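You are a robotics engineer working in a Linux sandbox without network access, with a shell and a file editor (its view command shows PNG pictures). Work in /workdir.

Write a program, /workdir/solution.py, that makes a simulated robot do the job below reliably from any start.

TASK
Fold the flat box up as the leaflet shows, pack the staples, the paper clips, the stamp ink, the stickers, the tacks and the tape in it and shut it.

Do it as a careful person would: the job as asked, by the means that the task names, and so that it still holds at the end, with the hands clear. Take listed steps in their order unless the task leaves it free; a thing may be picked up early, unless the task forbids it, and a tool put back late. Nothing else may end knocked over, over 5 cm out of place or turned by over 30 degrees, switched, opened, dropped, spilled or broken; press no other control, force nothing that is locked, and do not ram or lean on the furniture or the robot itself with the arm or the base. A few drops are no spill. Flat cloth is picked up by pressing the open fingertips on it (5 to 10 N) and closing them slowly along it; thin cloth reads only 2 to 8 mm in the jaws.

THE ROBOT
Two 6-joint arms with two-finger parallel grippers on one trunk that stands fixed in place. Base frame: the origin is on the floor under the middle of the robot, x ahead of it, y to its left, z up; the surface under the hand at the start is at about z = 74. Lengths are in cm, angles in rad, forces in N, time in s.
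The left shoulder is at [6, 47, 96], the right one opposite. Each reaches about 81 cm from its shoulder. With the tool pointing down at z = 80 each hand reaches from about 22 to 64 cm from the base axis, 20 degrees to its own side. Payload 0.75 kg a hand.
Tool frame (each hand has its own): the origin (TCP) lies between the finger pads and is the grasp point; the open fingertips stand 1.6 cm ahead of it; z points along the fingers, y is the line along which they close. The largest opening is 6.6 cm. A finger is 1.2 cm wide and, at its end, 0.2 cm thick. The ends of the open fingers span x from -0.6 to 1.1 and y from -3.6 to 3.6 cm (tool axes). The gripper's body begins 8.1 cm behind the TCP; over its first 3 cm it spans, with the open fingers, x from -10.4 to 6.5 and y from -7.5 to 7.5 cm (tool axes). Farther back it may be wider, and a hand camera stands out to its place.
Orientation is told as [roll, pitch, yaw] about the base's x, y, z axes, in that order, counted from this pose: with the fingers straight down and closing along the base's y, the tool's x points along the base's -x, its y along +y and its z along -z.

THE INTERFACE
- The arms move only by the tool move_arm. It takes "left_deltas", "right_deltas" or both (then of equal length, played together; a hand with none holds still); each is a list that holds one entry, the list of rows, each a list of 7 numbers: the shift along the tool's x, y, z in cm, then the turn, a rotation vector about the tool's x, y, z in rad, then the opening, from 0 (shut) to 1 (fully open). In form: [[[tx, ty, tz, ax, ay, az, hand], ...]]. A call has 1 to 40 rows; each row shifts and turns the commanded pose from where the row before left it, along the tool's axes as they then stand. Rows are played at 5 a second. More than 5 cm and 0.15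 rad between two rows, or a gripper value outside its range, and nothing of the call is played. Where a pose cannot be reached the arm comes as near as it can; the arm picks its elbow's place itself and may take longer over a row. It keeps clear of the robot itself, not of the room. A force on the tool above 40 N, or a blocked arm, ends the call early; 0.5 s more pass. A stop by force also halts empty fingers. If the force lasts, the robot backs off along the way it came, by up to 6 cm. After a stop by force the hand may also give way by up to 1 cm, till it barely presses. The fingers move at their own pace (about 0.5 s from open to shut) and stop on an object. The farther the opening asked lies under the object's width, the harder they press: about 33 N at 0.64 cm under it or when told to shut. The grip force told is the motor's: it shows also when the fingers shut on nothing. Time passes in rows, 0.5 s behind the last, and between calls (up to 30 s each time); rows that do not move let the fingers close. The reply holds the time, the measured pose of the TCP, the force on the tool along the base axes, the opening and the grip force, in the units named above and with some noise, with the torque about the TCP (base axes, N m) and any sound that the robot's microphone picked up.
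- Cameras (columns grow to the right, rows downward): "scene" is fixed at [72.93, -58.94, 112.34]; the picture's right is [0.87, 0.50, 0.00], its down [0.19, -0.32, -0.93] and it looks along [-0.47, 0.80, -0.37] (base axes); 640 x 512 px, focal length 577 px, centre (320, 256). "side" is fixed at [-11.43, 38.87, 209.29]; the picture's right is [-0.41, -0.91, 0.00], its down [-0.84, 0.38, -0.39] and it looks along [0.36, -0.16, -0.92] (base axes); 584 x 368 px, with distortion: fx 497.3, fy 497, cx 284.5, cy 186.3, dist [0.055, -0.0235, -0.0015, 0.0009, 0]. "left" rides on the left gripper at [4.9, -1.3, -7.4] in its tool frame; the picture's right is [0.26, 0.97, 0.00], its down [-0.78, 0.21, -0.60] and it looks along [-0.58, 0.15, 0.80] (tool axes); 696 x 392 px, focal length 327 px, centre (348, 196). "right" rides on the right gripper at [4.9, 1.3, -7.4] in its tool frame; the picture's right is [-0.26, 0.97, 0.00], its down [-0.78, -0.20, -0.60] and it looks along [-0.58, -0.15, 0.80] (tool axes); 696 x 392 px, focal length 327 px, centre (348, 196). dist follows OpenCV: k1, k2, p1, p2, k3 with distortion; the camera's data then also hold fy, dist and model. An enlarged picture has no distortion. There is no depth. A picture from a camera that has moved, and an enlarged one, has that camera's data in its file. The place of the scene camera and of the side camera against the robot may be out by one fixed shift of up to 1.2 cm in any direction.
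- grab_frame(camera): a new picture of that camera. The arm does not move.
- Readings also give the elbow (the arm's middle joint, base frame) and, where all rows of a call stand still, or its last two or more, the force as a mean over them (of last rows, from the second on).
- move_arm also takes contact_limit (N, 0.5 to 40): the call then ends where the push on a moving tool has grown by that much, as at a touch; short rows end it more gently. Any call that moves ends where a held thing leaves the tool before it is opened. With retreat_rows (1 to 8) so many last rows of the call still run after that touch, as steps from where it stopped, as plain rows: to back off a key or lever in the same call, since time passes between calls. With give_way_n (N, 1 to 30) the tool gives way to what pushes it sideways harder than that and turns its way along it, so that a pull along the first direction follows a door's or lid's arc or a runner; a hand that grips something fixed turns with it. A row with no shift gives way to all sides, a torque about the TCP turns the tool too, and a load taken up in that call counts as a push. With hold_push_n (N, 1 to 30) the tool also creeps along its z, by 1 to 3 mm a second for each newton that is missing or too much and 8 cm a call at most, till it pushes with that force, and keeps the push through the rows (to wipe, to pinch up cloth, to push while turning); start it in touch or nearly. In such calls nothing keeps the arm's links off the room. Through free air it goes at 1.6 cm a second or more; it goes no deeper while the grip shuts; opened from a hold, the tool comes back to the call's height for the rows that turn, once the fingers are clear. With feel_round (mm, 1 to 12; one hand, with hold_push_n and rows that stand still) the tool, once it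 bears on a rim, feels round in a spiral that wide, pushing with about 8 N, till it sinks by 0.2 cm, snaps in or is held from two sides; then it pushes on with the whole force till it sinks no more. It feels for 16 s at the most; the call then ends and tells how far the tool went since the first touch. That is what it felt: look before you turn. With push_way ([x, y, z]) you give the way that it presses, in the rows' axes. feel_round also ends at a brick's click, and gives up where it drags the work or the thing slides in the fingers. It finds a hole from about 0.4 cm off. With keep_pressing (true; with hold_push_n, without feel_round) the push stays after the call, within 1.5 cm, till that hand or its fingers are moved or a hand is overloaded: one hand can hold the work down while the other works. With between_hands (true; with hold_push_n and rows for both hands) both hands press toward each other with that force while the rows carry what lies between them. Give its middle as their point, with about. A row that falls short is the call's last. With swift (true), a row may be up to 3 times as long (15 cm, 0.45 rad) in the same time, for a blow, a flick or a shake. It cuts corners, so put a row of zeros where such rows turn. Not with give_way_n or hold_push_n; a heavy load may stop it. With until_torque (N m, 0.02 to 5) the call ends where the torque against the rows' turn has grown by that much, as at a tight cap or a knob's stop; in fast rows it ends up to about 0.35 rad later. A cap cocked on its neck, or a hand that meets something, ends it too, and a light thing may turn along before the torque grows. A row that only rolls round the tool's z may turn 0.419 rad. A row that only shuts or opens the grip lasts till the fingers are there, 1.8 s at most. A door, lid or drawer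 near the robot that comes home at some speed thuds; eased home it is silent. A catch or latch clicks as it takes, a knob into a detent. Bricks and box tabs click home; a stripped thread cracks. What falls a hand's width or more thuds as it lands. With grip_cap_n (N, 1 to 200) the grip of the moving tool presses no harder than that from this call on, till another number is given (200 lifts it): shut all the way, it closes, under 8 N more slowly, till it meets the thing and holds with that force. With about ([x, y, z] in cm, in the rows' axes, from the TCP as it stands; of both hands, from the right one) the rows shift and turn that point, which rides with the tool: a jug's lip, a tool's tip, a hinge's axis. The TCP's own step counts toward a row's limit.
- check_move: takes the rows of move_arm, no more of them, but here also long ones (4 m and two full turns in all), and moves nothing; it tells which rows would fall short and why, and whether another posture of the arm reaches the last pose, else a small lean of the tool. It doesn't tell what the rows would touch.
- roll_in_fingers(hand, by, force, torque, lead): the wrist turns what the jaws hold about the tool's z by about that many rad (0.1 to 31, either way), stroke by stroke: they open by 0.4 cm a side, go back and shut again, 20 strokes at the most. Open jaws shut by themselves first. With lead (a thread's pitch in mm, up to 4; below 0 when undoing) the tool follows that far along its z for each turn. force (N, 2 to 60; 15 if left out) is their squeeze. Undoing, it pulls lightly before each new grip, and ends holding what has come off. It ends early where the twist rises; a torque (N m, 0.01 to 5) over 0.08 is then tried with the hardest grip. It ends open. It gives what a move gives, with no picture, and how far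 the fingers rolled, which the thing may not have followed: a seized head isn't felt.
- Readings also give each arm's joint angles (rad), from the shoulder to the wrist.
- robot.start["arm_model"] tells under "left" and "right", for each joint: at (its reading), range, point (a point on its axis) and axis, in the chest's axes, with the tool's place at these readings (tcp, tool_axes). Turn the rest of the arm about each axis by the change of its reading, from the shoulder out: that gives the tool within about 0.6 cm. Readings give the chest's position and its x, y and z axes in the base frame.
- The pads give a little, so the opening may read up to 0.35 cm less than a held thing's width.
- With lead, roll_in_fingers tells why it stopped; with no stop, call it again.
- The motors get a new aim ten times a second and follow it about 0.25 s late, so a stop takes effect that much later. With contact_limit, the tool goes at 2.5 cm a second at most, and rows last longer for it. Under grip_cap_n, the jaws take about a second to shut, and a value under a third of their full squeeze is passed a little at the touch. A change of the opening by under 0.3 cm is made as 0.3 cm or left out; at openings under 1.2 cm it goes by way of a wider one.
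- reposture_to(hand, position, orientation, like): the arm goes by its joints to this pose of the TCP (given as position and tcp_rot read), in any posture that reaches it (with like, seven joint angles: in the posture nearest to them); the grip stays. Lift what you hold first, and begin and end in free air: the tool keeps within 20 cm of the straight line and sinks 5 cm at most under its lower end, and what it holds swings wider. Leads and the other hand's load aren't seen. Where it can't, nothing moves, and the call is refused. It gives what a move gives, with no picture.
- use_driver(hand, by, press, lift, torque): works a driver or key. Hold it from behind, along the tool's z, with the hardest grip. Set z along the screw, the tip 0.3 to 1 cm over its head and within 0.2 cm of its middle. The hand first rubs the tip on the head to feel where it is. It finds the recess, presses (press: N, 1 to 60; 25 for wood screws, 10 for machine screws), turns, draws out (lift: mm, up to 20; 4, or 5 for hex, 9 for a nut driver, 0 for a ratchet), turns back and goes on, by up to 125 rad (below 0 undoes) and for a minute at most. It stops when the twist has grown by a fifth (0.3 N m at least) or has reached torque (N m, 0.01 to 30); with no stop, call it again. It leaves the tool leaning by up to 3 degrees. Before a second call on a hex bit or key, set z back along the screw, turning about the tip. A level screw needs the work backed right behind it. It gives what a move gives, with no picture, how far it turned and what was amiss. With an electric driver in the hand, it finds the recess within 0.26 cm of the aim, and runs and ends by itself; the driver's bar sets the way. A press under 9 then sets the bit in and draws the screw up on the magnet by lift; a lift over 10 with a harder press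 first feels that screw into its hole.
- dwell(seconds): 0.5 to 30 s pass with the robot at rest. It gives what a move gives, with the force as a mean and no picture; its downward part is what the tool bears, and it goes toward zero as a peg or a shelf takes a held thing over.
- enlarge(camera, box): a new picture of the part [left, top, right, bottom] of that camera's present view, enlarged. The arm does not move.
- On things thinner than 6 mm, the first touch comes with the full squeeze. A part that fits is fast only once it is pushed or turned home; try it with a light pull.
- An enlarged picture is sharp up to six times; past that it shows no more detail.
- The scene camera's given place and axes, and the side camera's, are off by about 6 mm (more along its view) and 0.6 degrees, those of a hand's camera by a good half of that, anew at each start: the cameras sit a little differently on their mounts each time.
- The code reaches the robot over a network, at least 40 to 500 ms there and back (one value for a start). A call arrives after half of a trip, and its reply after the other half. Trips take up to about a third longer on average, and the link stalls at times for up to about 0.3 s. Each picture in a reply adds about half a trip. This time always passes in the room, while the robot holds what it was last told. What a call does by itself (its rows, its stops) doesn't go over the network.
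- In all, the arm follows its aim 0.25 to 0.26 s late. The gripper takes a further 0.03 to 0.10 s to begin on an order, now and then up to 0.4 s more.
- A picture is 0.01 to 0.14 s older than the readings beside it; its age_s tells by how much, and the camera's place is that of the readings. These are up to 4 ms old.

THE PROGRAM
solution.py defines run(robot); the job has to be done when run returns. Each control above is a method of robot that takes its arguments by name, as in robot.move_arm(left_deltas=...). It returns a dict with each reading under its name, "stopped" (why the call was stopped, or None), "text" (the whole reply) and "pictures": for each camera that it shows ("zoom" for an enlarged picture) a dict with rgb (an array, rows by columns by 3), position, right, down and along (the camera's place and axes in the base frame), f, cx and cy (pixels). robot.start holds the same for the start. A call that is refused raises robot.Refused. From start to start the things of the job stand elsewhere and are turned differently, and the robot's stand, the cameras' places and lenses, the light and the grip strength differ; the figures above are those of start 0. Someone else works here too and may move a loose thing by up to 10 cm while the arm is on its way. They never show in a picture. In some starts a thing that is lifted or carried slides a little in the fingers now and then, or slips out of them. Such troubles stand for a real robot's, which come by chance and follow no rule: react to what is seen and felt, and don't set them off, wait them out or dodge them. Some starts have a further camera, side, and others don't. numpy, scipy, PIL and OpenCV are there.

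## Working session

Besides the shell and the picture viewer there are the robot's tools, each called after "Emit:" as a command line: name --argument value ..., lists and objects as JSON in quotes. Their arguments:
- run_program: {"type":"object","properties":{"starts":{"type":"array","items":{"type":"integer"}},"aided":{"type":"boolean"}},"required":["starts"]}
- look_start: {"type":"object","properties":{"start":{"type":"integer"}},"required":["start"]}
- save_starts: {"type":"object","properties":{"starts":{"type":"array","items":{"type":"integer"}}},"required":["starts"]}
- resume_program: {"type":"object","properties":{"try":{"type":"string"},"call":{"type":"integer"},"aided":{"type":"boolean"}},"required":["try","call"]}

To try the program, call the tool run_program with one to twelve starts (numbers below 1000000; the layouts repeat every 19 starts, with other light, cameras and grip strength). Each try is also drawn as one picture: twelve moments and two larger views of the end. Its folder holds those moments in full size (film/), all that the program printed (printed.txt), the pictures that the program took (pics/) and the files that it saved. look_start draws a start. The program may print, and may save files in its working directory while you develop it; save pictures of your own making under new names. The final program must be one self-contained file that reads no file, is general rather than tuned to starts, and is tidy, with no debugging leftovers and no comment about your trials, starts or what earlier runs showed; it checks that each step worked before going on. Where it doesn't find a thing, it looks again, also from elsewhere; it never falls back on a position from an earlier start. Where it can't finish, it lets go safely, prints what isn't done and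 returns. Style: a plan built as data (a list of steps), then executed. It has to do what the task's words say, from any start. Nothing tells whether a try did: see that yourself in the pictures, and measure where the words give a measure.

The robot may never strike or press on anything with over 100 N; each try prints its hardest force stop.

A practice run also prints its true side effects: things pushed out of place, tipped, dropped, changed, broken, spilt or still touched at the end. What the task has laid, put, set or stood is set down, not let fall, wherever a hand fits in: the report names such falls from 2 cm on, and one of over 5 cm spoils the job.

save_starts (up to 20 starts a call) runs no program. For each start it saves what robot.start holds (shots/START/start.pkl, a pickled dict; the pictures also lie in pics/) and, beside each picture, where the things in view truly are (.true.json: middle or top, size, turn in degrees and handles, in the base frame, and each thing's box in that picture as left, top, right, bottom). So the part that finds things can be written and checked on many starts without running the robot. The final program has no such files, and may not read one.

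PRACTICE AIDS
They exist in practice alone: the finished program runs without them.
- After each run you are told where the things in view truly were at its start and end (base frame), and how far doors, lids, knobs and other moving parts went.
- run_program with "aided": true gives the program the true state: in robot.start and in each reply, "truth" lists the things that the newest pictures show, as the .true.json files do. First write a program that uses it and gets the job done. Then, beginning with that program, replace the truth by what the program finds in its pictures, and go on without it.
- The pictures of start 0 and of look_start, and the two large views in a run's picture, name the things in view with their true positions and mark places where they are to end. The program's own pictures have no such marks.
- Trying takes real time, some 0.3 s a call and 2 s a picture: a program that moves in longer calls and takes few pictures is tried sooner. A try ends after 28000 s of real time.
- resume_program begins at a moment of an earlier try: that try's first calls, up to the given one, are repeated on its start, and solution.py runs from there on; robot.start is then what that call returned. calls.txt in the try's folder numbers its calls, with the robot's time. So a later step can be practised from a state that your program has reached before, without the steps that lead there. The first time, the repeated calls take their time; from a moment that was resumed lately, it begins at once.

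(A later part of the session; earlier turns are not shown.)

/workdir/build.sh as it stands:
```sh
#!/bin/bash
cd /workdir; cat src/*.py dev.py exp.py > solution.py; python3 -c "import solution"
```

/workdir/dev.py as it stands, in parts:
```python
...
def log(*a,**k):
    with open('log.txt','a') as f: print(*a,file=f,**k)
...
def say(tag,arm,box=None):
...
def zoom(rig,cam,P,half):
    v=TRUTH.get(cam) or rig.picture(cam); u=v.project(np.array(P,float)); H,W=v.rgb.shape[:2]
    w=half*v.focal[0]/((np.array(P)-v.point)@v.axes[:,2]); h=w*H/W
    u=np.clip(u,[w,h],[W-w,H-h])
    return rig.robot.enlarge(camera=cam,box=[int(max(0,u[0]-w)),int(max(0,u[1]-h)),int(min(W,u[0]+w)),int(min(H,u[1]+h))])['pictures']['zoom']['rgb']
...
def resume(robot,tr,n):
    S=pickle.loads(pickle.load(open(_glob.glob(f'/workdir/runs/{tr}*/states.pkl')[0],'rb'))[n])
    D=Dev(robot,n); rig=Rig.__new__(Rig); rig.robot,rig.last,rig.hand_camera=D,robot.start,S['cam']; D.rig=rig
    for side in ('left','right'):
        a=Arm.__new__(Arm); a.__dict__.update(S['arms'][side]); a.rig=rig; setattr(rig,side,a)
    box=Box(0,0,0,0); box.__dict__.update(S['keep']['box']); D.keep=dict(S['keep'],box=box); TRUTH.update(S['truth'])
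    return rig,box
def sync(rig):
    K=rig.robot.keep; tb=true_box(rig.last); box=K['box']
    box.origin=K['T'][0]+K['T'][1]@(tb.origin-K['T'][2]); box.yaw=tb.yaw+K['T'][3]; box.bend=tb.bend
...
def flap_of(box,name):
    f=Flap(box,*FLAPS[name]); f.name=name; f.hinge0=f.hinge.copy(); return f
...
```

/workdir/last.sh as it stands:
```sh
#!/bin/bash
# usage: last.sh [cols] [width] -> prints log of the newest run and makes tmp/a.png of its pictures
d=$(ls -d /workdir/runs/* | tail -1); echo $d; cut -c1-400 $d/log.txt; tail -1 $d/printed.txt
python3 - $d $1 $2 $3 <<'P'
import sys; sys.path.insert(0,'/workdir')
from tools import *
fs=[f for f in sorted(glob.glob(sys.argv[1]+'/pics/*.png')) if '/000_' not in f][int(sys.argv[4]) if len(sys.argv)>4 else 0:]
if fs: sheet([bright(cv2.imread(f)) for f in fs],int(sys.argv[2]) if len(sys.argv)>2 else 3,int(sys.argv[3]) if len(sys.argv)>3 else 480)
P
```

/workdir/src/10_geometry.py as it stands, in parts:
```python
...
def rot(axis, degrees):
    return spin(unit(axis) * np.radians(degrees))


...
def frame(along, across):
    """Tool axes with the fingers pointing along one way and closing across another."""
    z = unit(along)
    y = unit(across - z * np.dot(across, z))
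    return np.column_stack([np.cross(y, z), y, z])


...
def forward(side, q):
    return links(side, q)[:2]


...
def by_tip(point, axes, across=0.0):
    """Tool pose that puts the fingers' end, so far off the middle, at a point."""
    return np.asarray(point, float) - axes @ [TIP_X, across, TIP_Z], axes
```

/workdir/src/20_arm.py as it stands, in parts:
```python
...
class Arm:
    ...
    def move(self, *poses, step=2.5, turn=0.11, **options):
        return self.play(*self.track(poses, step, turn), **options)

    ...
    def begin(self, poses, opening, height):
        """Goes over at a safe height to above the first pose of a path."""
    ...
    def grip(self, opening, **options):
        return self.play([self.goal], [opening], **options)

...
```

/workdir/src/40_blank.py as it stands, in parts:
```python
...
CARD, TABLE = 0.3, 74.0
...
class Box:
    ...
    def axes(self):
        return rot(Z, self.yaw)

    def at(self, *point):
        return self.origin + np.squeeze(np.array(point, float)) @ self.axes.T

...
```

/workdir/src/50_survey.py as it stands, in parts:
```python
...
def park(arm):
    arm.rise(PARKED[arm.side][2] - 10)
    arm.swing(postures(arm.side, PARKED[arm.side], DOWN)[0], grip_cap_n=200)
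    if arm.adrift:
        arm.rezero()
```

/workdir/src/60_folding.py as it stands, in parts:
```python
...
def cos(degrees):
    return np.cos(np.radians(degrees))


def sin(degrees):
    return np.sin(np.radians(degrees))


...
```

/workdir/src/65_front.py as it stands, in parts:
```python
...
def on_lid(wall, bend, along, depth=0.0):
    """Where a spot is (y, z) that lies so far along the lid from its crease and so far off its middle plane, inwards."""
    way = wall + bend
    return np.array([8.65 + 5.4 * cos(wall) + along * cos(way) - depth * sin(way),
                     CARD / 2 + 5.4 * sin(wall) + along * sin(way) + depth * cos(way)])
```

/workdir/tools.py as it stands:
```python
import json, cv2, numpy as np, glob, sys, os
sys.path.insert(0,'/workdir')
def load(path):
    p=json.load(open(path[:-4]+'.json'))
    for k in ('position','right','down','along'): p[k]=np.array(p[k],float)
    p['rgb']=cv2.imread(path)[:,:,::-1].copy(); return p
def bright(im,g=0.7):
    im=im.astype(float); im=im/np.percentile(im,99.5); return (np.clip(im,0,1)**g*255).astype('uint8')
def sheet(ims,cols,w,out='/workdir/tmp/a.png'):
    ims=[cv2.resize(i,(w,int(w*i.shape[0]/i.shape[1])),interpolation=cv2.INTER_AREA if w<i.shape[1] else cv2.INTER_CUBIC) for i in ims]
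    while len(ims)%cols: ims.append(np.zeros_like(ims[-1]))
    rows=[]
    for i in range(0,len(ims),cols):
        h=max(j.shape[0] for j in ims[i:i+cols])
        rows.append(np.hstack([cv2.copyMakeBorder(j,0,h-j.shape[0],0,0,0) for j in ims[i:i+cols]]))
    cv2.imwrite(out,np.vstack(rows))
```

```bash
cd /workdir && cat >> src/65_front.py <<'P'


def behind_lid(box, wall, bend, lean):
    """The pose of a shut hand that carries the lid from behind: by its edge at first, then on its face."""
    way = max(90 - lean, wall + bend)
    place = on_lid(wall, bend, 16.5, -CARD / 2) - 2.5 * np.array([cos(way), sin(way)]) + 0.6 * np.array([cos(lean), -sin(lean)]) * sin(way)
    return box.place(by_tip((0, place[0], max(place[1], 0.8)), rot(X, -lean) @ frame(-Z, X)))
P
cat > exp.py <<'P'
def lidsay(tag,arm,box):
    say(tag,arm,box)
def run(robot):
    rig,box=resume(robot,'077',371); L,R=rig.left,rig.right; sync(rig)
    f=flap_of(box,'lid flap')
    first=behind_lid(box,8,0,40); log(first[1][:,0]); out=(first[0]+box.axes@[0,3.5,0.3],first[1])
    A=[behind_lid(box,*s) for s in ((8,0,40),(18,2,40),(30,6,35),(43,12,25),(56,20,15),(70,30,5))]
    B=[behind_lid(box,*s) for s in ((80,40,0),(88,50,0),(90,62,0),(90,72,0),(90,80,0),(90,86,0),(90,90,0))]
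    L.begin([out,*A,*B],0,box.origin[2]+14); L.move(out); say('behind',L,box)
    for p in A: L.move(p); say('A',L,box)
    zoom(rig,'scene',box.at(0,6,10),25)
    R.grip(3.5); p,ax=forward('right',R.goal); R.move((p-7*ax[:,2],ax)); park(R); say('== right off',R,box)
    for p in B: L.move(p); say('B',L,box)
    zoom(rig,'scene',box.at(0,0,4),18)
P
./build.sh
```

```text
(no output)
```

Emit:
resume_program --try "077_start11" --call 371 --aided true

```text
start 11: the program ran to its end; ended at 825 s after 23 calls; force stops 0; side effects: flat box lid is still touched; flat box flap is still touched; picture: runs/078_start11/film.png
truly, at the start (base frame, cm): flat box middle [42.7, 23.6, 74.1], turned -3.0 degrees; staples middle [33.3, -20.1, 75.3], turned -22.0 degrees; flat box inside top [42.7, 23.8, 74.3], turned -3.0 degrees; paper clips middle [41.3, -23.9, 75.4], turned -29.0 degrees; stamp ink middle [36.6, -13.1, 75.7], turned -23.0 degrees; stickers middle [44.6, -16.8, 75.3], turned -27.0 degrees; tacks middle [39.9, -6.0, 75.4], turned -20.0 degrees; tape middle [47.9, -9.7, 75.3], turned -28.0 degrees; grey goods tray middle [40.6, -14.9, 74.6], turned -25.0 degrees; flat box left front ear middle [29.3, 13.0, 74.1], turned to -0.0 degrees (shut 90.0, open 0.0); flat box inner wall middle [41.8, 6.4, 74.1], turned to -0.0 degrees (shut 90.0, open 0.0); flat box wall top middle [41.9, 9.3, 74.1], turned to -0.0 degrees (shut 90.0, open 0.0); flat box front wall middle [42.1, 12.3, 74.1], turned to -0.0 degrees (shut 90.0, open 0.0); flat box left side middle [29.9, 24.3, 74.1], turned to 0.0 degrees (shut 90.0, open 0.0); flat box right front ear middle [54.9, 11.7, 74.1], turned to -0.0 degrees (shut 90.0, open 0.0); flat box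 left back ear middle [30.5, 35.5, 74.1], turned to 0.0 degrees (shut 90.0, open 0.0)
truly, at the end (base frame, cm): flat box middle [35.6, 5.3, 74.1], turned -8.0 degrees; staples middle [33.7, -24.3, 75.3], turned -17.0 degrees; flat box inside top [35.7, 5.4, 74.3], turned -8.0 degrees; paper clips middle [42.0, -27.3, 75.4], turned -24.0 degrees; stamp ink middle [36.4, -17.0, 75.7], turned -18.0 degrees; stickers middle [44.6, -20.0, 75.3], turned -22.0 degrees; tacks middle [39.0, -9.7, 75.4], turned -15.0 degrees; tape middle [47.3, -12.7, 75.3], turned -22.0 degrees; flat box lid middle [36.4, 11.0, 87.1], turned to 19.2 degrees (shut 90.0, open 0.0); flat box back wall middle [36.8, 13.8, 76.8], turned to 90.7 degrees (shut 90.0, open 0.0); flat box right back ear middle [43.9, 12.2, 76.8], turned to 95.9 degrees (shut 90.0, open 0.0); flat box right lid wing middle [45.4, 7.7, 86.7], turned to 99.4 degrees (shut 90.0, open 0.0); flat box left back ear middle [29.6, 14.2, 76.8], turned to 96.0 degrees (shut 90.0, open 0.0); flat box left lid wing middle [26.7, 10.3, 86.7], turned to 95.3 degrees (shut 90.0, open 0.0); flat box lid flap middle [35.8, 6.4, 93.7], turned to 99.1 degrees (shut 90.0, open 0.0); flat box right side middle [45.7, 3.9, 76.8], turned to 89.0 degrees (shut 90.0, open 0.0)
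truly, parts that move: flat box left front ear turns from 90 (shut) to 0 (open) degrees: -0 at the start, -0 to -0 on the way, -0 at the end; flat box inner wall turns from 90 (shut) to 0 (open) degrees: -0 at the start, -0 to 99.5 on the way, 99.5 at the end; flat box wall top turns from 90 (shut) to 0 (open) degrees: -0 at the start, -0 to 79.6 on the way, 79.6 at the end; flat box front wall turns from 90 (shut) to 0 (open) degrees: -0 at the start, -0 to 89.6 on the way, 89.6 at the end; flat box left side turns from 90 (shut) to 0 (open) degrees: 0 at the start, 0 to 90.3 on the way, 90.2 at the end; flat box right front ear turns from 90 (shut) to 0 (open) degrees: -0 at the start, -0 to -0 on the way, -0 at the end; flat box left back ear turns from 90 (shut) to 0 (open) degrees: 0 at the start, 0 to 96 on the way, 96 at the end; flat box lid flap turns from 90 (shut) to 0 (open) degrees: 102.8 at the start, 87.6 to 102.8 on the way, 99.1 at the end
```

```bash
cd /workdir && ./last.sh 2 640
```

```text
/workdir/runs/078_start11
[ 0.11  0.76 -0.64]
#373 behind t=800 l tip=[ 0.12 32.91  1.11] miss=[ 0.2  0.3 -0. ] F=[-2 -1  1] o=0.00/26 box=38.1,18.2,-8,0 LS=90 FLAP=91 IW=100 WT=80 LID=-2 FW=90 LBE=86 LW=95
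#374 A t=801 l tip=[ 0.29 29.88  0.95] miss=[0.4 0.7 0.1] F=[ 3  4 -1] o=0.00/26 box=38.1,18.2,-8,0 
#375 A t=802 l tip=[ 0.29 28.54  5.08] miss=[ 0.3  0.4 -0. ] F=[ 2  2 -1] o=0.00/26 box=38.1,18.2,-9,0 LID=1
#376 A t=803 l tip=[ 0.08 25.96  9.99] miss=[ 0.1  0.2 -0.1] F=[ 3  1 -1] o=0.00/26 box=38.1,18.2,-9,0 LID=5
#377 A t=805 l tip=[ 0.05 21.78 14.82] miss=[0.1 0.2 0. ] F=[ 1  1 -2] o=0.00/26 box=38.1,18.2,-9,0 LID=11 LBE=87
#378 A t=806 l tip=[-0.09 16.02 18.09] miss=[-0.1  0.3  0.1] F=[ 0  1 -1] o=0.00/26 box=38.1,18.2,-9,0 RW=100
#379 A t=808 l tip=[-0.07  8.92 18.72] miss=[-0.   0.1 -0.3] F=[-2  2  0] o=0.00/26 box=38.1,18.2,-8,0 
#385 == right off t=816 r tip=[ -0.7  -54.42  24.43] miss=[0.1 0.2 0.1] F=[2 0 0] o=3.48/0 box=36.9,9.2,-8,0 LID=4 BW=64 RBE=88 LBE=88
#386 B t=818 l tip=[-0.12  3.46 17.55] miss=[-0.1  0.2 -0.1] F=[0 3 0] o=0.00/26 box=36.9,9.2,-8,0 LID=7 BW=80 RBE=89
#387 B t=819 l tip=[ 0.05 -0.72 14.94] miss=[ 0.1  0.3 -0.1] F=[-2  2  2] o=0.00/26 box=36.9,9.2,-8,0 LID=11 BW=90 RBE=90 LBE=90 RS=89
#388 B t=820 l tip=[ 0.23 -2.71 12.17] miss=[ 0.3  0.6 -0.1] F=[-1  6  2] o=0.00/25 box=36.6,9.1,-5,16 
#389 B t=821 l tip=[ 0.31 -3.83  9.99] miss=[ 0.4  0.5 -0. ] F=[-1  5  1] o=0.00/26 box=35.8,6.8,-5,7 LID=13
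#390 B t=822 l tip=[ 0.41 -4.4   8.24] miss=[0.5 0.5 0.1] F=[-1  5  2] o=0.00/26 box=35.6,5.6,-7,1 LID=18 FLAP=93
#391 B t=823 l tip=[ 0.63 -4.58  7.73] miss=[0.7 0.6 1. ] F=[-2  7 18] o=0.00/26 box=35.6,5.3,-8,0 LID=20 FLAP=95
#392 B t=824 l tip=[ 0.82 -4.61  7.79] miss=[0.9 0.6 2.1] F=[-6 10 32] o=0.00/26 box=35.6,5.3,-8,0 RBE=93 LBE=93 FLAP=98
```

```bash
cd /workdir; wc -l src/*.py dev.py exp.py tools.py model.py; cat build.sh last.sh; cat src/10_geometry.py src/20_arm.py
```

```text
  124 src/10_geometry.py
  225 src/20_arm.py
   37 src/30_view.py
  127 src/40_blank.py
   42 src/50_survey.py
  173 src/60_folding.py
   48 src/65_front.py
  127 dev.py
   14 exp.py
   16 tools.py
   22 model.py
  955 total
#!/bin/bash
cd /workdir; cat src/*.py dev.py exp.py > solution.py; python3 -c "import solution"
#!/bin/bash
# usage: last.sh [cols] [width] -> prints log of the newest run and makes tmp/a.png of its pictures
d=$(ls -d /workdir/runs/* | tail -1); echo $d; cut -c1-400 $d/log.txt; tail -1 $d/printed.txt
python3 - $d $1 $2 $3 <<'P'
import sys; sys.path.insert(0,'/workdir')
from tools import *
fs=[f for f in sorted(glob.glob(sys.argv[1]+'/pics/*.png')) if '/000_' not in f][int(sys.argv[4]) if len(sys.argv)>4 else 0:]
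if fs: sheet([bright(cv2.imread(f)) for f in fs],int(sys.argv[2]) if len(sys.argv)>2 else 3,int(sys.argv[3]) if len(sys.argv)>3 else 480)
P
from itertools import product

import cv2
import numpy as np
from scipy import ndimage
from scipy.optimize import least_squares
from scipy.spatial.transform import Rotation

# ---------------------------------------------------------------- geometry

X, Y, Z = np.eye(3)
DOWN = np.diag([-1.0, 1.0, -1.0])


def unit(v):
    v = np.asarray(v, float)
    return v / np.linalg.norm(v)


def spin(vector):
    """Rotation matrix of a rotation vector."""
    x, y, z = vector
    angle = (x * x + y * y + z * z) ** 0.5
    if angle < 1e-9:
        return np.eye(3)
    k = np.array([[0, -z, y], [z, 0, -x], [-y, x, 0]]) / angle
    return np.eye(3) + np.sin(angle) * k + (1 - np.cos(angle)) * k @ k


def rot(axis, degrees):
    return spin(unit(axis) * np.radians(degrees))


def turn_of(matrix):
    return Rotation.from_matrix(matrix).as_rotvec()


def frame(along, across):
    """Tool axes with the fingers pointing along one way and closing across another."""
    z = unit(along)
    y = unit(across - z * np.dot(across, z))
    return np.column_stack([np.cross(y, z), y, z])


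# ---------------------------------------------------------------- the arms' kinematics

SHOULDER = {"left": np.array([6.0, 47.0, 96.0]), "right": np.array([6.0, -47.0, 96.0])}
HANDED = {"left": -1, "right": 1}
UPPER_ARM, FOREARM, HAND, CROOK = 30.594, 30.0, 19.97, 0.1974
LOWEST = np.array([-3.054, -1.815, 0.035, -3.054, -1.833, -3.054])
HIGHEST = np.array([3.054, 1.222, 3.107, 3.054, 2.199, 3.054])
FLANGE = np.array([[0.0, 0.0, 1.0], [0.0, 1.0, 0.0], [-1.0, 0.0, 0.0]])
STIFFNESS = np.array([50.0, 300.0, 170.0, 40.0, 100.0, 10.0])
TIP_X, TIP_Z, SPAN = 0.38, 1.55, 6.6


def links(side, q):
    """Tool point, tool axes, elbow and wrist at the joint angles q."""
    s = HANDED[side]
    axes = spin(Z * s * q[0]) @ spin(Y * q[1])
    elbow = SHOULDER[side] + axes @ [6.0, 0.0, 30.0]
    axes = axes @ spin(Y * (q[2] - np.pi / 2))
    wrist = elbow + axes[:, 0] * FOREARM
    axes = axes @ spin(X * s * q[3]) @ spin(Y * q[4]) @ spin(X * s * q[5]) @ FLANGE
    return wrist + HAND * axes[:, 2], axes, elbow, wrist


def forward(side, q):
    return links(side, q)[:2]


def tip_jacobian(side, q, across):
    """How a finger's end, so far off the tool's middle, moves with each joint."""
    def end(angles):
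        point, axes = forward(side, angles)
        return point + axes @ [TIP_X, across, TIP_Z]

    return np.column_stack([(end(q + step) - end(q)) / 1e-4 for step in np.eye(6) * 1e-4])


def postures(side, point, axes):
    """Both sets of joint angles that give a tool pose; none where it is too far."""
    s = HANDED[side]
    w = point - HAND * axes[:, 2] - SHOULDER[side]
    far = np.linalg.norm(w)
    if not 5 < far < UPPER_ARM + FOREARM - 0.02:
        return []
    waist = np.arctan2(w[1], w[0])
    lift = np.arccos(w[2] / far) - np.arccos((UPPER_ARM ** 2 + far ** 2 - FOREARM ** 2) / (2 * UPPER_ARM * far))
    bend = np.pi - np.arccos((UPPER_ARM ** 2 + FOREARM ** 2 - far ** 2) / (2 * UPPER_ARM * FOREARM))
    m = (spin(Z * waist) @ spin(Y * (lift + bend - np.pi / 2))).T @ axes @ FLANGE.T
    pitch = np.arccos(np.clip(m[0, 0], -1, 1))
    return [np.array([s * waist, lift - CROOK, bend + CROOK, s * np.arctan2(k * m[1, 0], -k * m[2, 0]),
                      k * pitch, s * np.arctan2(k * m[0, 1], k * m[0, 2])]) for k in (1, -1)]


def nearest_posture(side, point, axes, like):
    found = postures(side, point, axes)
    return min(found, key=lambda q: np.abs(q - like).sum()) if found else None


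def eased_posture(side, point, axes, like):
    """The posture next to the one before; where the wrist is nearly straight, the hand leans aside rather than whirl."""
    q = nearest_posture(side, point, axes, like)
    if q is None or abs(q[3] - like[3]) < 0.16 or min(abs(q[4]), abs(like[4])) > 0.4:
        return q
    roll = like[3] + np.clip(q[3] - like[3], -0.16, 0.16)

    def misfit(x):
        there, turned = forward(side, np.insert(x, 3, roll))
        return np.r_[there - point + (turned - axes)[:, 2] * TIP_Z, turn_of(axes.T @ turned) * [30, 2, 10], x - np.delete(like, 3)]

    return np.insert(least_squares(misfit, np.delete(like, 3), method="lm", xtol=1e-4).x, 3, roll)


def within_limits(q, margin=0.0):
    return q is not None and bool(np.all(q > LOWEST + margin) and np.all(q < HIGHEST - margin))


def by_tip(point, axes, across=0.0):
    """Tool pose that puts the fingers' end, so far off the middle, at a point."""
    return np.asarray(point, float) - axes @ [TIP_X, across, TIP_Z], axes


# ---------------------------------------------------------------- moving an arm

class Trouble(Exception):
    """A step did not work out."""


class Arm:
    """One arm, moved in true coordinates: joint offsets, sag and friction are made up for."""

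    push = (np.zeros(3), 0.0)

    def __init__(self, rig, side):
        self.rig, self.side = rig, side
        self.offset = np.zeros(6)
        self.mount = np.zeros(6)
        self.trim = np.zeros(6)
        self.way = np.zeros(6)
        self.opening = SPAN
        self.adrift = True
        self.aim = self.read()
        self.goal = self.joints()

    def reading(self, name):
        return self.rig.last[f"{self.side}_{name}"]

    def read(self):
        axes = Rotation.from_euler("xyz", self.reading("tcp_rot")).as_matrix() @ DOWN
        return np.array(self.reading("position"), float), axes

    def joints(self):
        return np.delete(np.array(self.reading("joint angles"), float), 2) + self.offset

    def pose(self):
        return forward(self.side, self.joints())

    def lag(self, q, way):
        """How far the joints stay behind their aim, under gravity and friction."""
        point, _, elbow, wrist = links(self.side, q)
        out = [np.hypot(*(p - SHOULDER[self.side])[:2]) for p in (elbow, wrist, point)]
        load = 0.105 * out[0] + 0.08 * out[1] + 0.035 * out[2]
        sag = np.array([0, 2.3 * load, 5, 0, 0, 0])
        friction = np.array([5, 5 + 1.05 * load, 8, 3, 2.5, 5])
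        return (way * friction - sag) / 1000 - self.trim

    def strain(self, q):
        """How far beyond their place the joints must aim for a finger to push as it should."""
        force, across = self.push
        if not np.any(force):
            return np.zeros(6)
        return force @ tip_jacobian(self.side, q, across) / 100 / STIFFNESS

    def rows(self, joint_path, openings, pace=1):
        """The rows that take the arm through these true joint angles."""
        rows = []
        for q, opening in zip(joint_path, openings):
            self.way = np.clip(self.way + (q - self.goal) / 0.002, -1, 1)
            aim = q - self.offset + self.lag(q, self.way) + self.strain(q)
            point, axes = forward(self.side, np.clip(aim, LOWEST + 0.003, HIGHEST - 0.003))
            shift, turn = point - self.aim[0], turn_of(self.aim[1].T @ axes)
            parts = int(max(np.linalg.norm(shift) / 4.9, np.linalg.norm(turn) / 0.148) / pace) + 1
            for part in range(parts):
                now = self.aim[1] @ spin(turn * part / parts)
                rows.append([*map(float, now.T @ shift / parts), *map(float, turn / parts), float(np.clip(opening / SPAN, 0, 1))])
            self.aim, self.goal, self.opening = (point, axes), q, opening
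        return rows

    def track(self, poses, step, turn, start=None):
        """Joint angles and openings along straight lines through poses (point, axes[, opening])."""
        q, opening = self.goal if start is None else start, self.opening
        point, axes = forward(self.side, q)
        path, openings = [], []
        for pose in poses:
            wide = pose[2] if len(pose) > 2 else opening
            shift, twist = pose[0] - point, turn_of(axes.T @ pose[1])
            parts = int(max(np.linalg.norm(shift) / step, np.linalg.norm(twist) / turn) - 1e-6) + 1
            share = 0.0
            while share < 1 - 1e-6:
                stride = min(1 / parts, 1 - share)
                ahead = nearest_posture(self.side, point + (share + stride) * shift, axes @ spin((share + stride) * twist), q)
                if ahead is not None and abs(ahead[3] - q[3]) > 0.2:
                    stride = min(stride, max(0.15 / abs(ahead[3] - q[3]), 0.02 / (np.linalg.norm(twist) / parts + 0.02)) / parts)
                share += stride
                before, q = q, eased_posture(self.side, point + share * shift, axes @ spin(share * twist), q)
                if not within_limits(q) or np.abs(q - before).max() > 1.0:
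                    raise Trouble(f"the {self.side} hand cannot reach {np.round(pose[0])}")
                path.append(q)
                openings.append(opening + share * (wide - opening))
            point, axes, opening = pose[0], pose[1], wide
        return path, openings

    def play(self, path, openings, **options):
        return self.rig.play({self: self.rows(path, openings, 3 if options.get("swift") else 1)}, **options)

    def move(self, *poses, step=2.5, turn=0.11, **options):
        return self.play(*self.track(poses, step, turn), **options)

    def swing(self, q, opening=None, **options):
        """Goes to joint angles by the straight way in joint space."""
        opening = self.opening if opening is None else opening
        path, last = [], forward(self.side, self.goal)
        for share in np.linspace(0, 1, 121)[1:]:
            here = self.goal + share * (q - self.goal)
            point, axes = forward(self.side, here)
            if share == 1 or np.linalg.norm(point - last[0]) > 3.2 or np.linalg.norm(turn_of(last[1].T @ axes)) > 0.105:
                path.append(here)
                last = point, axes
        return self.play(path, [opening] * len(path), **options)

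    def posture_for(self, poses):
        """The joint angles at the first pose from which all the others can be passed through, or None."""
        found = []
        for q in postures(self.side, *poses[0][:2]):
            try:
                path = self.track(poses, 4.0, 0.2, q)[0]
            except Trouble:
                continue
            if all(within_limits(p, 0.09) for p in path):
                found.append(q)
        return max(found, key=lambda q: q[4]) if found else None

    def effort(self, poses):
        """How far the joints have to turn to begin a path; infinite if it cannot be followed."""
        q = self.posture_for(poses)
        return np.inf if q is None else np.abs(q - self.goal).max() + 10 * (q[4] < 0)

    def begin(self, poses, opening, height):
        """Goes over at a safe height to above the first pose of a path."""
        above = [np.r_[poses[0][0][:2], max(height, poses[0][0][2])], poses[0][1]]
        q = self.posture_for([above, *poses])
        if q is None:
            raise Trouble(f"the {self.side} hand cannot work at {np.round(poses[0][0])}")
        self.rise(height)
        self.swing(q, opening, grip_cap_n=200)
        if self.adrift:
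            self.rezero()

    def rise(self, height):
        lack = height - forward(self.side, self.goal)[0][2]
        if lack > 0.5:
            self.shift(Z * lack)

    def shift(self, by, **options):
        point, axes = forward(self.side, self.goal)
        return self.move((point + by, axes), **options)

    def grip(self, opening, **options):
        return self.play([self.goal], [opening], **options)

    def hold(self, seconds):
        return self.play([self.goal] * int(5 * seconds), [self.opening] * int(5 * seconds))

    def give(self):
        """How soft the arm is here, against its stiffness at half reach."""
        return max(0.8, (np.hypot(*(forward(self.side, self.goal)[0] - SHOULDER[self.side])[:2]) / 36) ** 2)

    def miss(self):
        return self.pose()[0] - forward(self.side, self.goal)[0]

    def settle(self, tolerance=0.12, tries=3):
        """In free air: corrects the aim until the hand is where it should be."""
        for _ in range(tries):
            wanted = self.goal - self.joints()
            if np.linalg.norm(self.miss()) < tolerance and np.abs(wanted).max() < 0.012:
                break
            self.trim -= np.clip(wanted, -0.03, 0.03)
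            self.way = np.where(np.abs(wanted) > 0.003, np.sign(wanted), self.way)
            self.play([self.goal], [self.opening])

    def resync(self):
        """After a stop the aim is where the arm has got to."""
        self.goal, self.aim, self.way = self.joints(), self.read(), np.zeros(6)
        self.adrift = True

    def rezero(self):
        """In free air: tells the controller outright where the aim is."""
        turned = Rotation.from_matrix(self.aim[1] @ DOWN).as_euler("xyz")
        self.rig.last = self.rig.robot.reposture_to(hand=self.side, position=self.aim[0].tolist(), orientation=turned.tolist(),
                                                    like=list(self.reading("joint angles")))
        self.adrift = False

    def picture(self):
        """The hand camera's picture with the joint readings at which it was taken."""
        view = View(self.rig.robot.grab_frame(camera=self.side)["pictures"][self.side])
        view.joints = self.joints() - self.offset
        view.opening = self.reading("opening")
        view.point, view.axes = self.camera(view.joints)
        return view

    def camera(self, joints, offset=None, mount=None):
        offset = self.offset if offset is None else offset
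        mount = self.mount if mount is None else mount
        point, axes = forward(self.side, joints + offset)
        place, turned = self.rig.hand_camera[self.side]
        return point + axes @ (place + mount[:3]), axes @ spin(mount[3:]) @ turned


class Rig:
    """The robot, its newest readings and its two arms."""

    def __init__(self, robot):
        self.robot, self.last = robot, robot.start
        self.left, self.right = Arm(self, "left"), Arm(self, "right")
        self.hand_camera = {}
        for arm in (self.left, self.right):
            view, (point, axes) = View(robot.start["pictures"][arm.side]), arm.read()
            self.hand_camera[arm.side] = axes.T @ (view.point - point), axes.T @ view.axes

    def play(self, rows, **options):
        """Plays rows of one or both arms; tells whether all of them were reached."""
        count = max(len(r) for r in rows.values())
        for arm, own in rows.items():
            own += [[0.0] * 6 + [own[-1][6]]] * (count - len(own))
        for first in range(0, count, 40):
            deltas = {f"{arm.side}_deltas": [own[first:first + 40]] for arm, own in rows.items()}
            self.last = self.robot.move_arm(**deltas, **options)
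            if self.last["stopped"] or "out of reach" in self.last["text"]:
                for arm in rows:
                    arm.resync()
                return False
        return True

    def picture(self, camera):
        return View(self.robot.grab_frame(camera=camera)["pictures"][camera])
```

```bash
cd /workdir; cat src/30_view.py src/40_blank.py src/50_survey.py
```

```text
# ---------------------------------------------------------------- pictures

class View:
    """A picture and the camera that took it."""

    def __init__(self, picture):
        self.rgb = np.asarray(picture["rgb"])
        self.point = np.array(picture["position"], float)
        u, _, v = np.linalg.svd(np.column_stack([picture[k] for k in ("right", "down", "along")]))
        self.axes = u @ v
        self.focal = np.array([picture["f"], picture.get("fy") or picture["f"]], float)
        self.centre = np.array([picture["cx"], picture["cy"]], float) - 0.5
        self.dist = np.zeros(5) if picture.get("dist") is None else np.resize(np.array(picture["dist"], float), 5)
        smooth = cv2.GaussianBlur(self.rgb.astype(np.float32), (0, 0), 0.8)
        total = smooth.sum(2)
        self.light = total / np.percentile(total, 90)
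        self.warmth = (smooth[..., 0] - smooth[..., 2]) / (total + 10)

    def project(self, points, camera=None):
        point, axes = camera or (self.point, self.axes)
        local = (points - point) @ axes
        flat = local[..., :2] / np.maximum(local[..., 2:], 0.5)
        if self.dist.any():
            k1, k2, p1, p2, k3 = self.dist
            x, y = flat[..., 0], flat[..., 1]
            r2 = np.minimum(x * x + y * y, 1.0)
            k = 1 + r2 * (k1 + r2 * (k2 + r2 * k3))
            flat = np.stack([x * k + 2 * p1 * x * y + p2 * (r2 + 2 * x * x), y * k + p1 * (r2 + 2 * y * y) + 2 * p2 * x * y], -1)
        return flat * self.focal + self.centre

    def sample(self, image, pixels):
        return ndimage.map_coordinates(image, [pixels[..., 1], pixels[..., 0]], order=1, cval=np.nan)

    def ahead(self, points):
        return (points - self.point) @ self.axes[:, 2] > 2


# ---------------------------------------------------------------- the box

# The box's own axes: x across it (to its right side), y from the front wall to the lid, z up,
# from the middle of its underside. Each panel: its parent, a point and the way of its crease, its outline.
CARD, TABLE = 0.3, 74.0


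def mirrored(half):
    return half + [(-x, y) for x, y in half[::-1]]


PANELS = {
    "base": (None, None, None, mirrored([(10.15, -8.65), (10.15, 8.65)])),
    "front wall": ("base", (0, -8.65), (-1, 0), mirrored([(10.3, -14.05), (10.3, -8.65)])),
    "wall top": ("front wall", (0, -14.05), (-1, 0), mirrored([(9.9, -14.65), (9.9, -14.05)])),
    "inner wall": ("wall top", (0, -14.65), (-1, 0),
                   mirrored([(3.8, -19.8), (4.0, -20.1), (7.2, -20.1), (7.4, -19.8), (9.6, -19.8), (9.9, -14.65)])),
    "back wall": ("base", (0, 8.65), (1, 0), mirrored([(10.2, 8.65), (10.2, 14.05)])),
    "lid": ("back wall", (0, 14.05), (1, 0), mirrored([(9.8, 14.05), (9.8, 30.45)])),
    "lid flap": ("lid", (0, 30.45), (1, 0), mirrored([(9.25, 30.45), (8.1, 34.95)])),
}
SIDE = [(10.15, -8.4), (15.5, -8.4), (15.5, 8.4), (10.15, 8.4)]
EAR = [(10.45, 8.4), (15.3, 8.4), (15.3, 12.4), (14.35, 14.36), (10.45, 14.36)]
WING = [(9.8, 14.7), (10.6, 14.9), (11.6, 15.5), (12.5, 16.5), (13.5, 18), (14.25, 19.65), (14.25, 28), (9.8, 29.75)]
for hand, s in HANDED.items():
    PANELS[f"{hand} side"] = ("base", (s * 10.15, 0), (0, -s), [(s * x, y) for x, y in SIDE][::s])
    PANELS[f"{hand} lid wing"] = ("lid", (s * 9.7, 0), (0, -s), [(s * x, y) for x, y in WING][::s])
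    for end, t in (("front", -1), ("back", 1)):
        PANELS[f"{hand} {end} ear"] = (f"{hand} side", (0, t * 8.25), (t, 0), [(s * x, t * y) for x, y in EAR][::s * t])


def blank_outline(step=0.6):
    """Points along the flat blank's rim, and their outward normals."""
    shapes = [np.array(panel[3], np.float32) for panel in PANELS.values()]
    points, normals = [], []
    for shape in shapes:
        for a, b in zip(shape, np.roll(shape, -1, 0)):
            length = np.linalg.norm(b - a)
            count = int(length / step) if length > 0.8 else 0
            normal = np.array([b[1] - a[1], a[0] - b[0]]) / length
            for share in (np.arange(count) + 0.5) / max(count, 1):
                point = a + share * (b - a)
                if all(cv2.pointPolygonTest(other, tuple(map(float, point + normal * out)), False) < 0
                       for other in shapes for out in (0.15, 0.5, 0.8)):
                    points.append([*point, CARD])
                    normals.append([*normal, 0])
    return np.array(points), np.array(normals)


RIM, RIM_NORMALS = blank_outline()


class Box:
    """Where the box stands and how far each crease is bent."""

    def __init__(self, x, y, z, yaw):
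        self.origin, self.yaw = np.array([x, y, z], float), yaw
        self.bend = dict.fromkeys(list(PANELS)[1:], 0.0)

    @property
    def axes(self):
        return rot(Z, self.yaw)

    def at(self, *point):
        return self.origin + np.squeeze(np.array(point, float)) @ self.axes.T

    def place(self, pose):
        """A pose in the box's axes, told in the robot's."""
        return (self.at(pose[0]), self.axes @ pose[1], *pose[2:])


def rim_matches(view, points, normals, camera, reach):
    """Where the card ends in a picture near each given rim point: which were found, pixels, pixel normals."""
    pixels = view.project(points, camera)
    way = view.project(points + 0.1 * normals, camera) - pixels
    way /= np.linalg.norm(way, axis=1)[:, None] + 1e-9
    steps = np.arange(-reach - 4, reach + 4.01, 0.5)
    line = pixels[:, None] + steps[:, None] * way[:, None]
    warmth, light = view.sample(view.warmth, line), view.sample(view.light, line)
    drop = np.nan_to_num((warmth[:, 4:-12] - warmth[:, 12:-4]) * (np.minimum(light[:, :-16], light[:, 16:]) > 0.42))
    best, rows = drop.argmax(1), np.arange(len(points))
    near = best[:, None] + 7 + np.arange(-4, 5)
    weight = np.clip(np.nan_to_num(warmth[:, :-2] - warmth[:, 2:])[rows[:, None], near], 0, None) ** 2 + 1e-12
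    along = (steps[near + 1] * weight).sum(1) / weight.sum(1)
    found = (drop[rows, best] > 0.06) & ((points - camera[0]) @ camera[1][:, 2] > 3)
    return found, pixels + along[:, None] * way, way


def lock_on_blank(view, box):
    """Matches the blank's rim in a hand camera's picture whose place is known only roughly."""
    points, normals = box.at(RIM), RIM_NORMALS @ box.axes.T
    change = np.zeros(6)

    def camera(x):
        return view.point + x[:3], spin(x[3:]) @ view.axes

    for reach in (45, 30, 20, 12, 6, 4):
        found, pixels, way = rim_matches(view, points, normals, camera(change), reach)

        def misfit(x):
            gaps = ((view.project(points[found], camera(x)) - pixels[found]) * way[found]).sum(1)
            return np.r_[gaps, x[:3] * 0.5, x[3:] * 5]

        change = least_squares(misfit, change, loss="cauchy", f_scale=max(0.5, reach / 6)).x
    good = np.flatnonzero(found)[np.abs(misfit(change)[:-6]) < 0.8]
    return RIM[good], pixels[good], way[good]


def calibrate(rig, box, matches):
    """Finds both arms' joint offsets and camera mounts, and the blank's place, from matched rims."""
    arms = (rig.left, rig.right)
    start = np.r_[rig.left.offset, rig.left.mount, rig.right.offset, rig.right.mount, box.origin, box.yaw]
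    spread = np.tile(np.r_[0.02, 0.015, 0.015, 0.05, 0.05, 0.05, [0.25] * 3, [0.006] * 3], 2)

    def misfit(x):
        blank, own = Box(*x[24:]), dict(zip(arms, x[:24].reshape(2, 2, 6)))
        gaps = [((view.project(blank.at(rim), arm.camera(view.joints, *own[arm])) - pixels) * way).sum(1)
                for arm, view, (rim, pixels, way) in matches]
        return np.r_[np.concatenate(gaps) * 0.3, x[:24] / spread, (x[26] - TABLE) * 5]

    x = least_squares(misfit, start, loss="soft_l1", f_scale=1.0, x_scale=np.r_[spread, 1, 1, 1, 1]).x
    for arm, (offset, mount) in zip(arms, x[:24].reshape(2, 2, 6)):
        arm.goal, arm.offset, arm.mount = arm.goal + offset - arm.offset, offset, mount
    box.origin, box.yaw = x[24:27], x[27]
    return np.median(np.abs(misfit(x)[:-25])) / 0.3


# ---------------------------------------------------------------- looking round

PARKED = {"left": np.array([32.0, 36.0, 100.0]), "right": np.array([30.0, -36.0, 100.0])}
BODY = np.array([(x, y, z) for x in (-10.4, -2.0, 6.5) for y in (-7.5, 0.0, 7.5) for z in (-8.1, -12.0)])


def look_pose(arm, target, far, axes):
    """The hand pose in which its camera sees a point from so far, above the fingers."""
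    place, turned = arm.rig.hand_camera[arm.side]
    return target - far * axes @ turned @ unit([0, -0.25, 1]) - axes @ place, axes


def lookouts(arm, box, count):
    """Postures, as unlike as can be, from which the hand's camera sees much of the flat blank."""
    rim, found = box.at(RIM), []
    place, turned = arm.rig.hand_camera[arm.side]
    for y, far, yaw, pitch, roll in product((-12, -3, 8, 20), (23, 30, 38), range(-90, 121, 30), (-15, 5, 25), (-25, 0, 25)):
        point, axes = look_pose(arm, box.at(0, y, 0), far, rot(Z, yaw) @ rot(Y, pitch) @ rot(X, roll) @ DOWN)
        q, body = (postures(arm.side, point, axes) or [None])[0], point + BODY @ axes.T
        if not within_limits(q, 0.15) or q[4] < 0.35 or min(point[2], body[:, 2].min()) < box.origin[2] + 9:
            continue
        if not 19 < body[:, 0].min() or body[:, 0].max() > rim[:, 0].max() + 2:
            continue
        local = (rim - point - axes @ place) @ axes @ turned
        seen = (np.abs(local[:, 0]) < local[:, 2]) & (-0.57 * local[:, 2] < local[:, 1]) & (local[:, 1] < 0.25 * local[:, 2])
        found.append((np.sum(30 / local[seen, 2]), q, axes))
    found = sorted(found, key=lambda item: -item[0])[:max(len(found) // 2, count)]
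    chosen = found[:1]
    while found and len(chosen) < count:
        chosen.append(max(found, key=lambda item: min(np.linalg.norm(item[2] - other[2]) + np.linalg.norm(item[1][:3] - other[1][:3])
                                                      for other in chosen)))
    tour, left = [arm.goal], [item[1] for item in chosen]
    while left:
        tour.append(left.pop(int(np.argmin([np.abs(q - tour[-1]).max() for q in left]))))
    return tour[1:]


def park(arm):
    arm.rise(PARKED[arm.side][2] - 10)
    arm.swing(postures(arm.side, PARKED[arm.side], DOWN)[0], grip_cap_n=200)
    if arm.adrift:
        arm.rezero()
```

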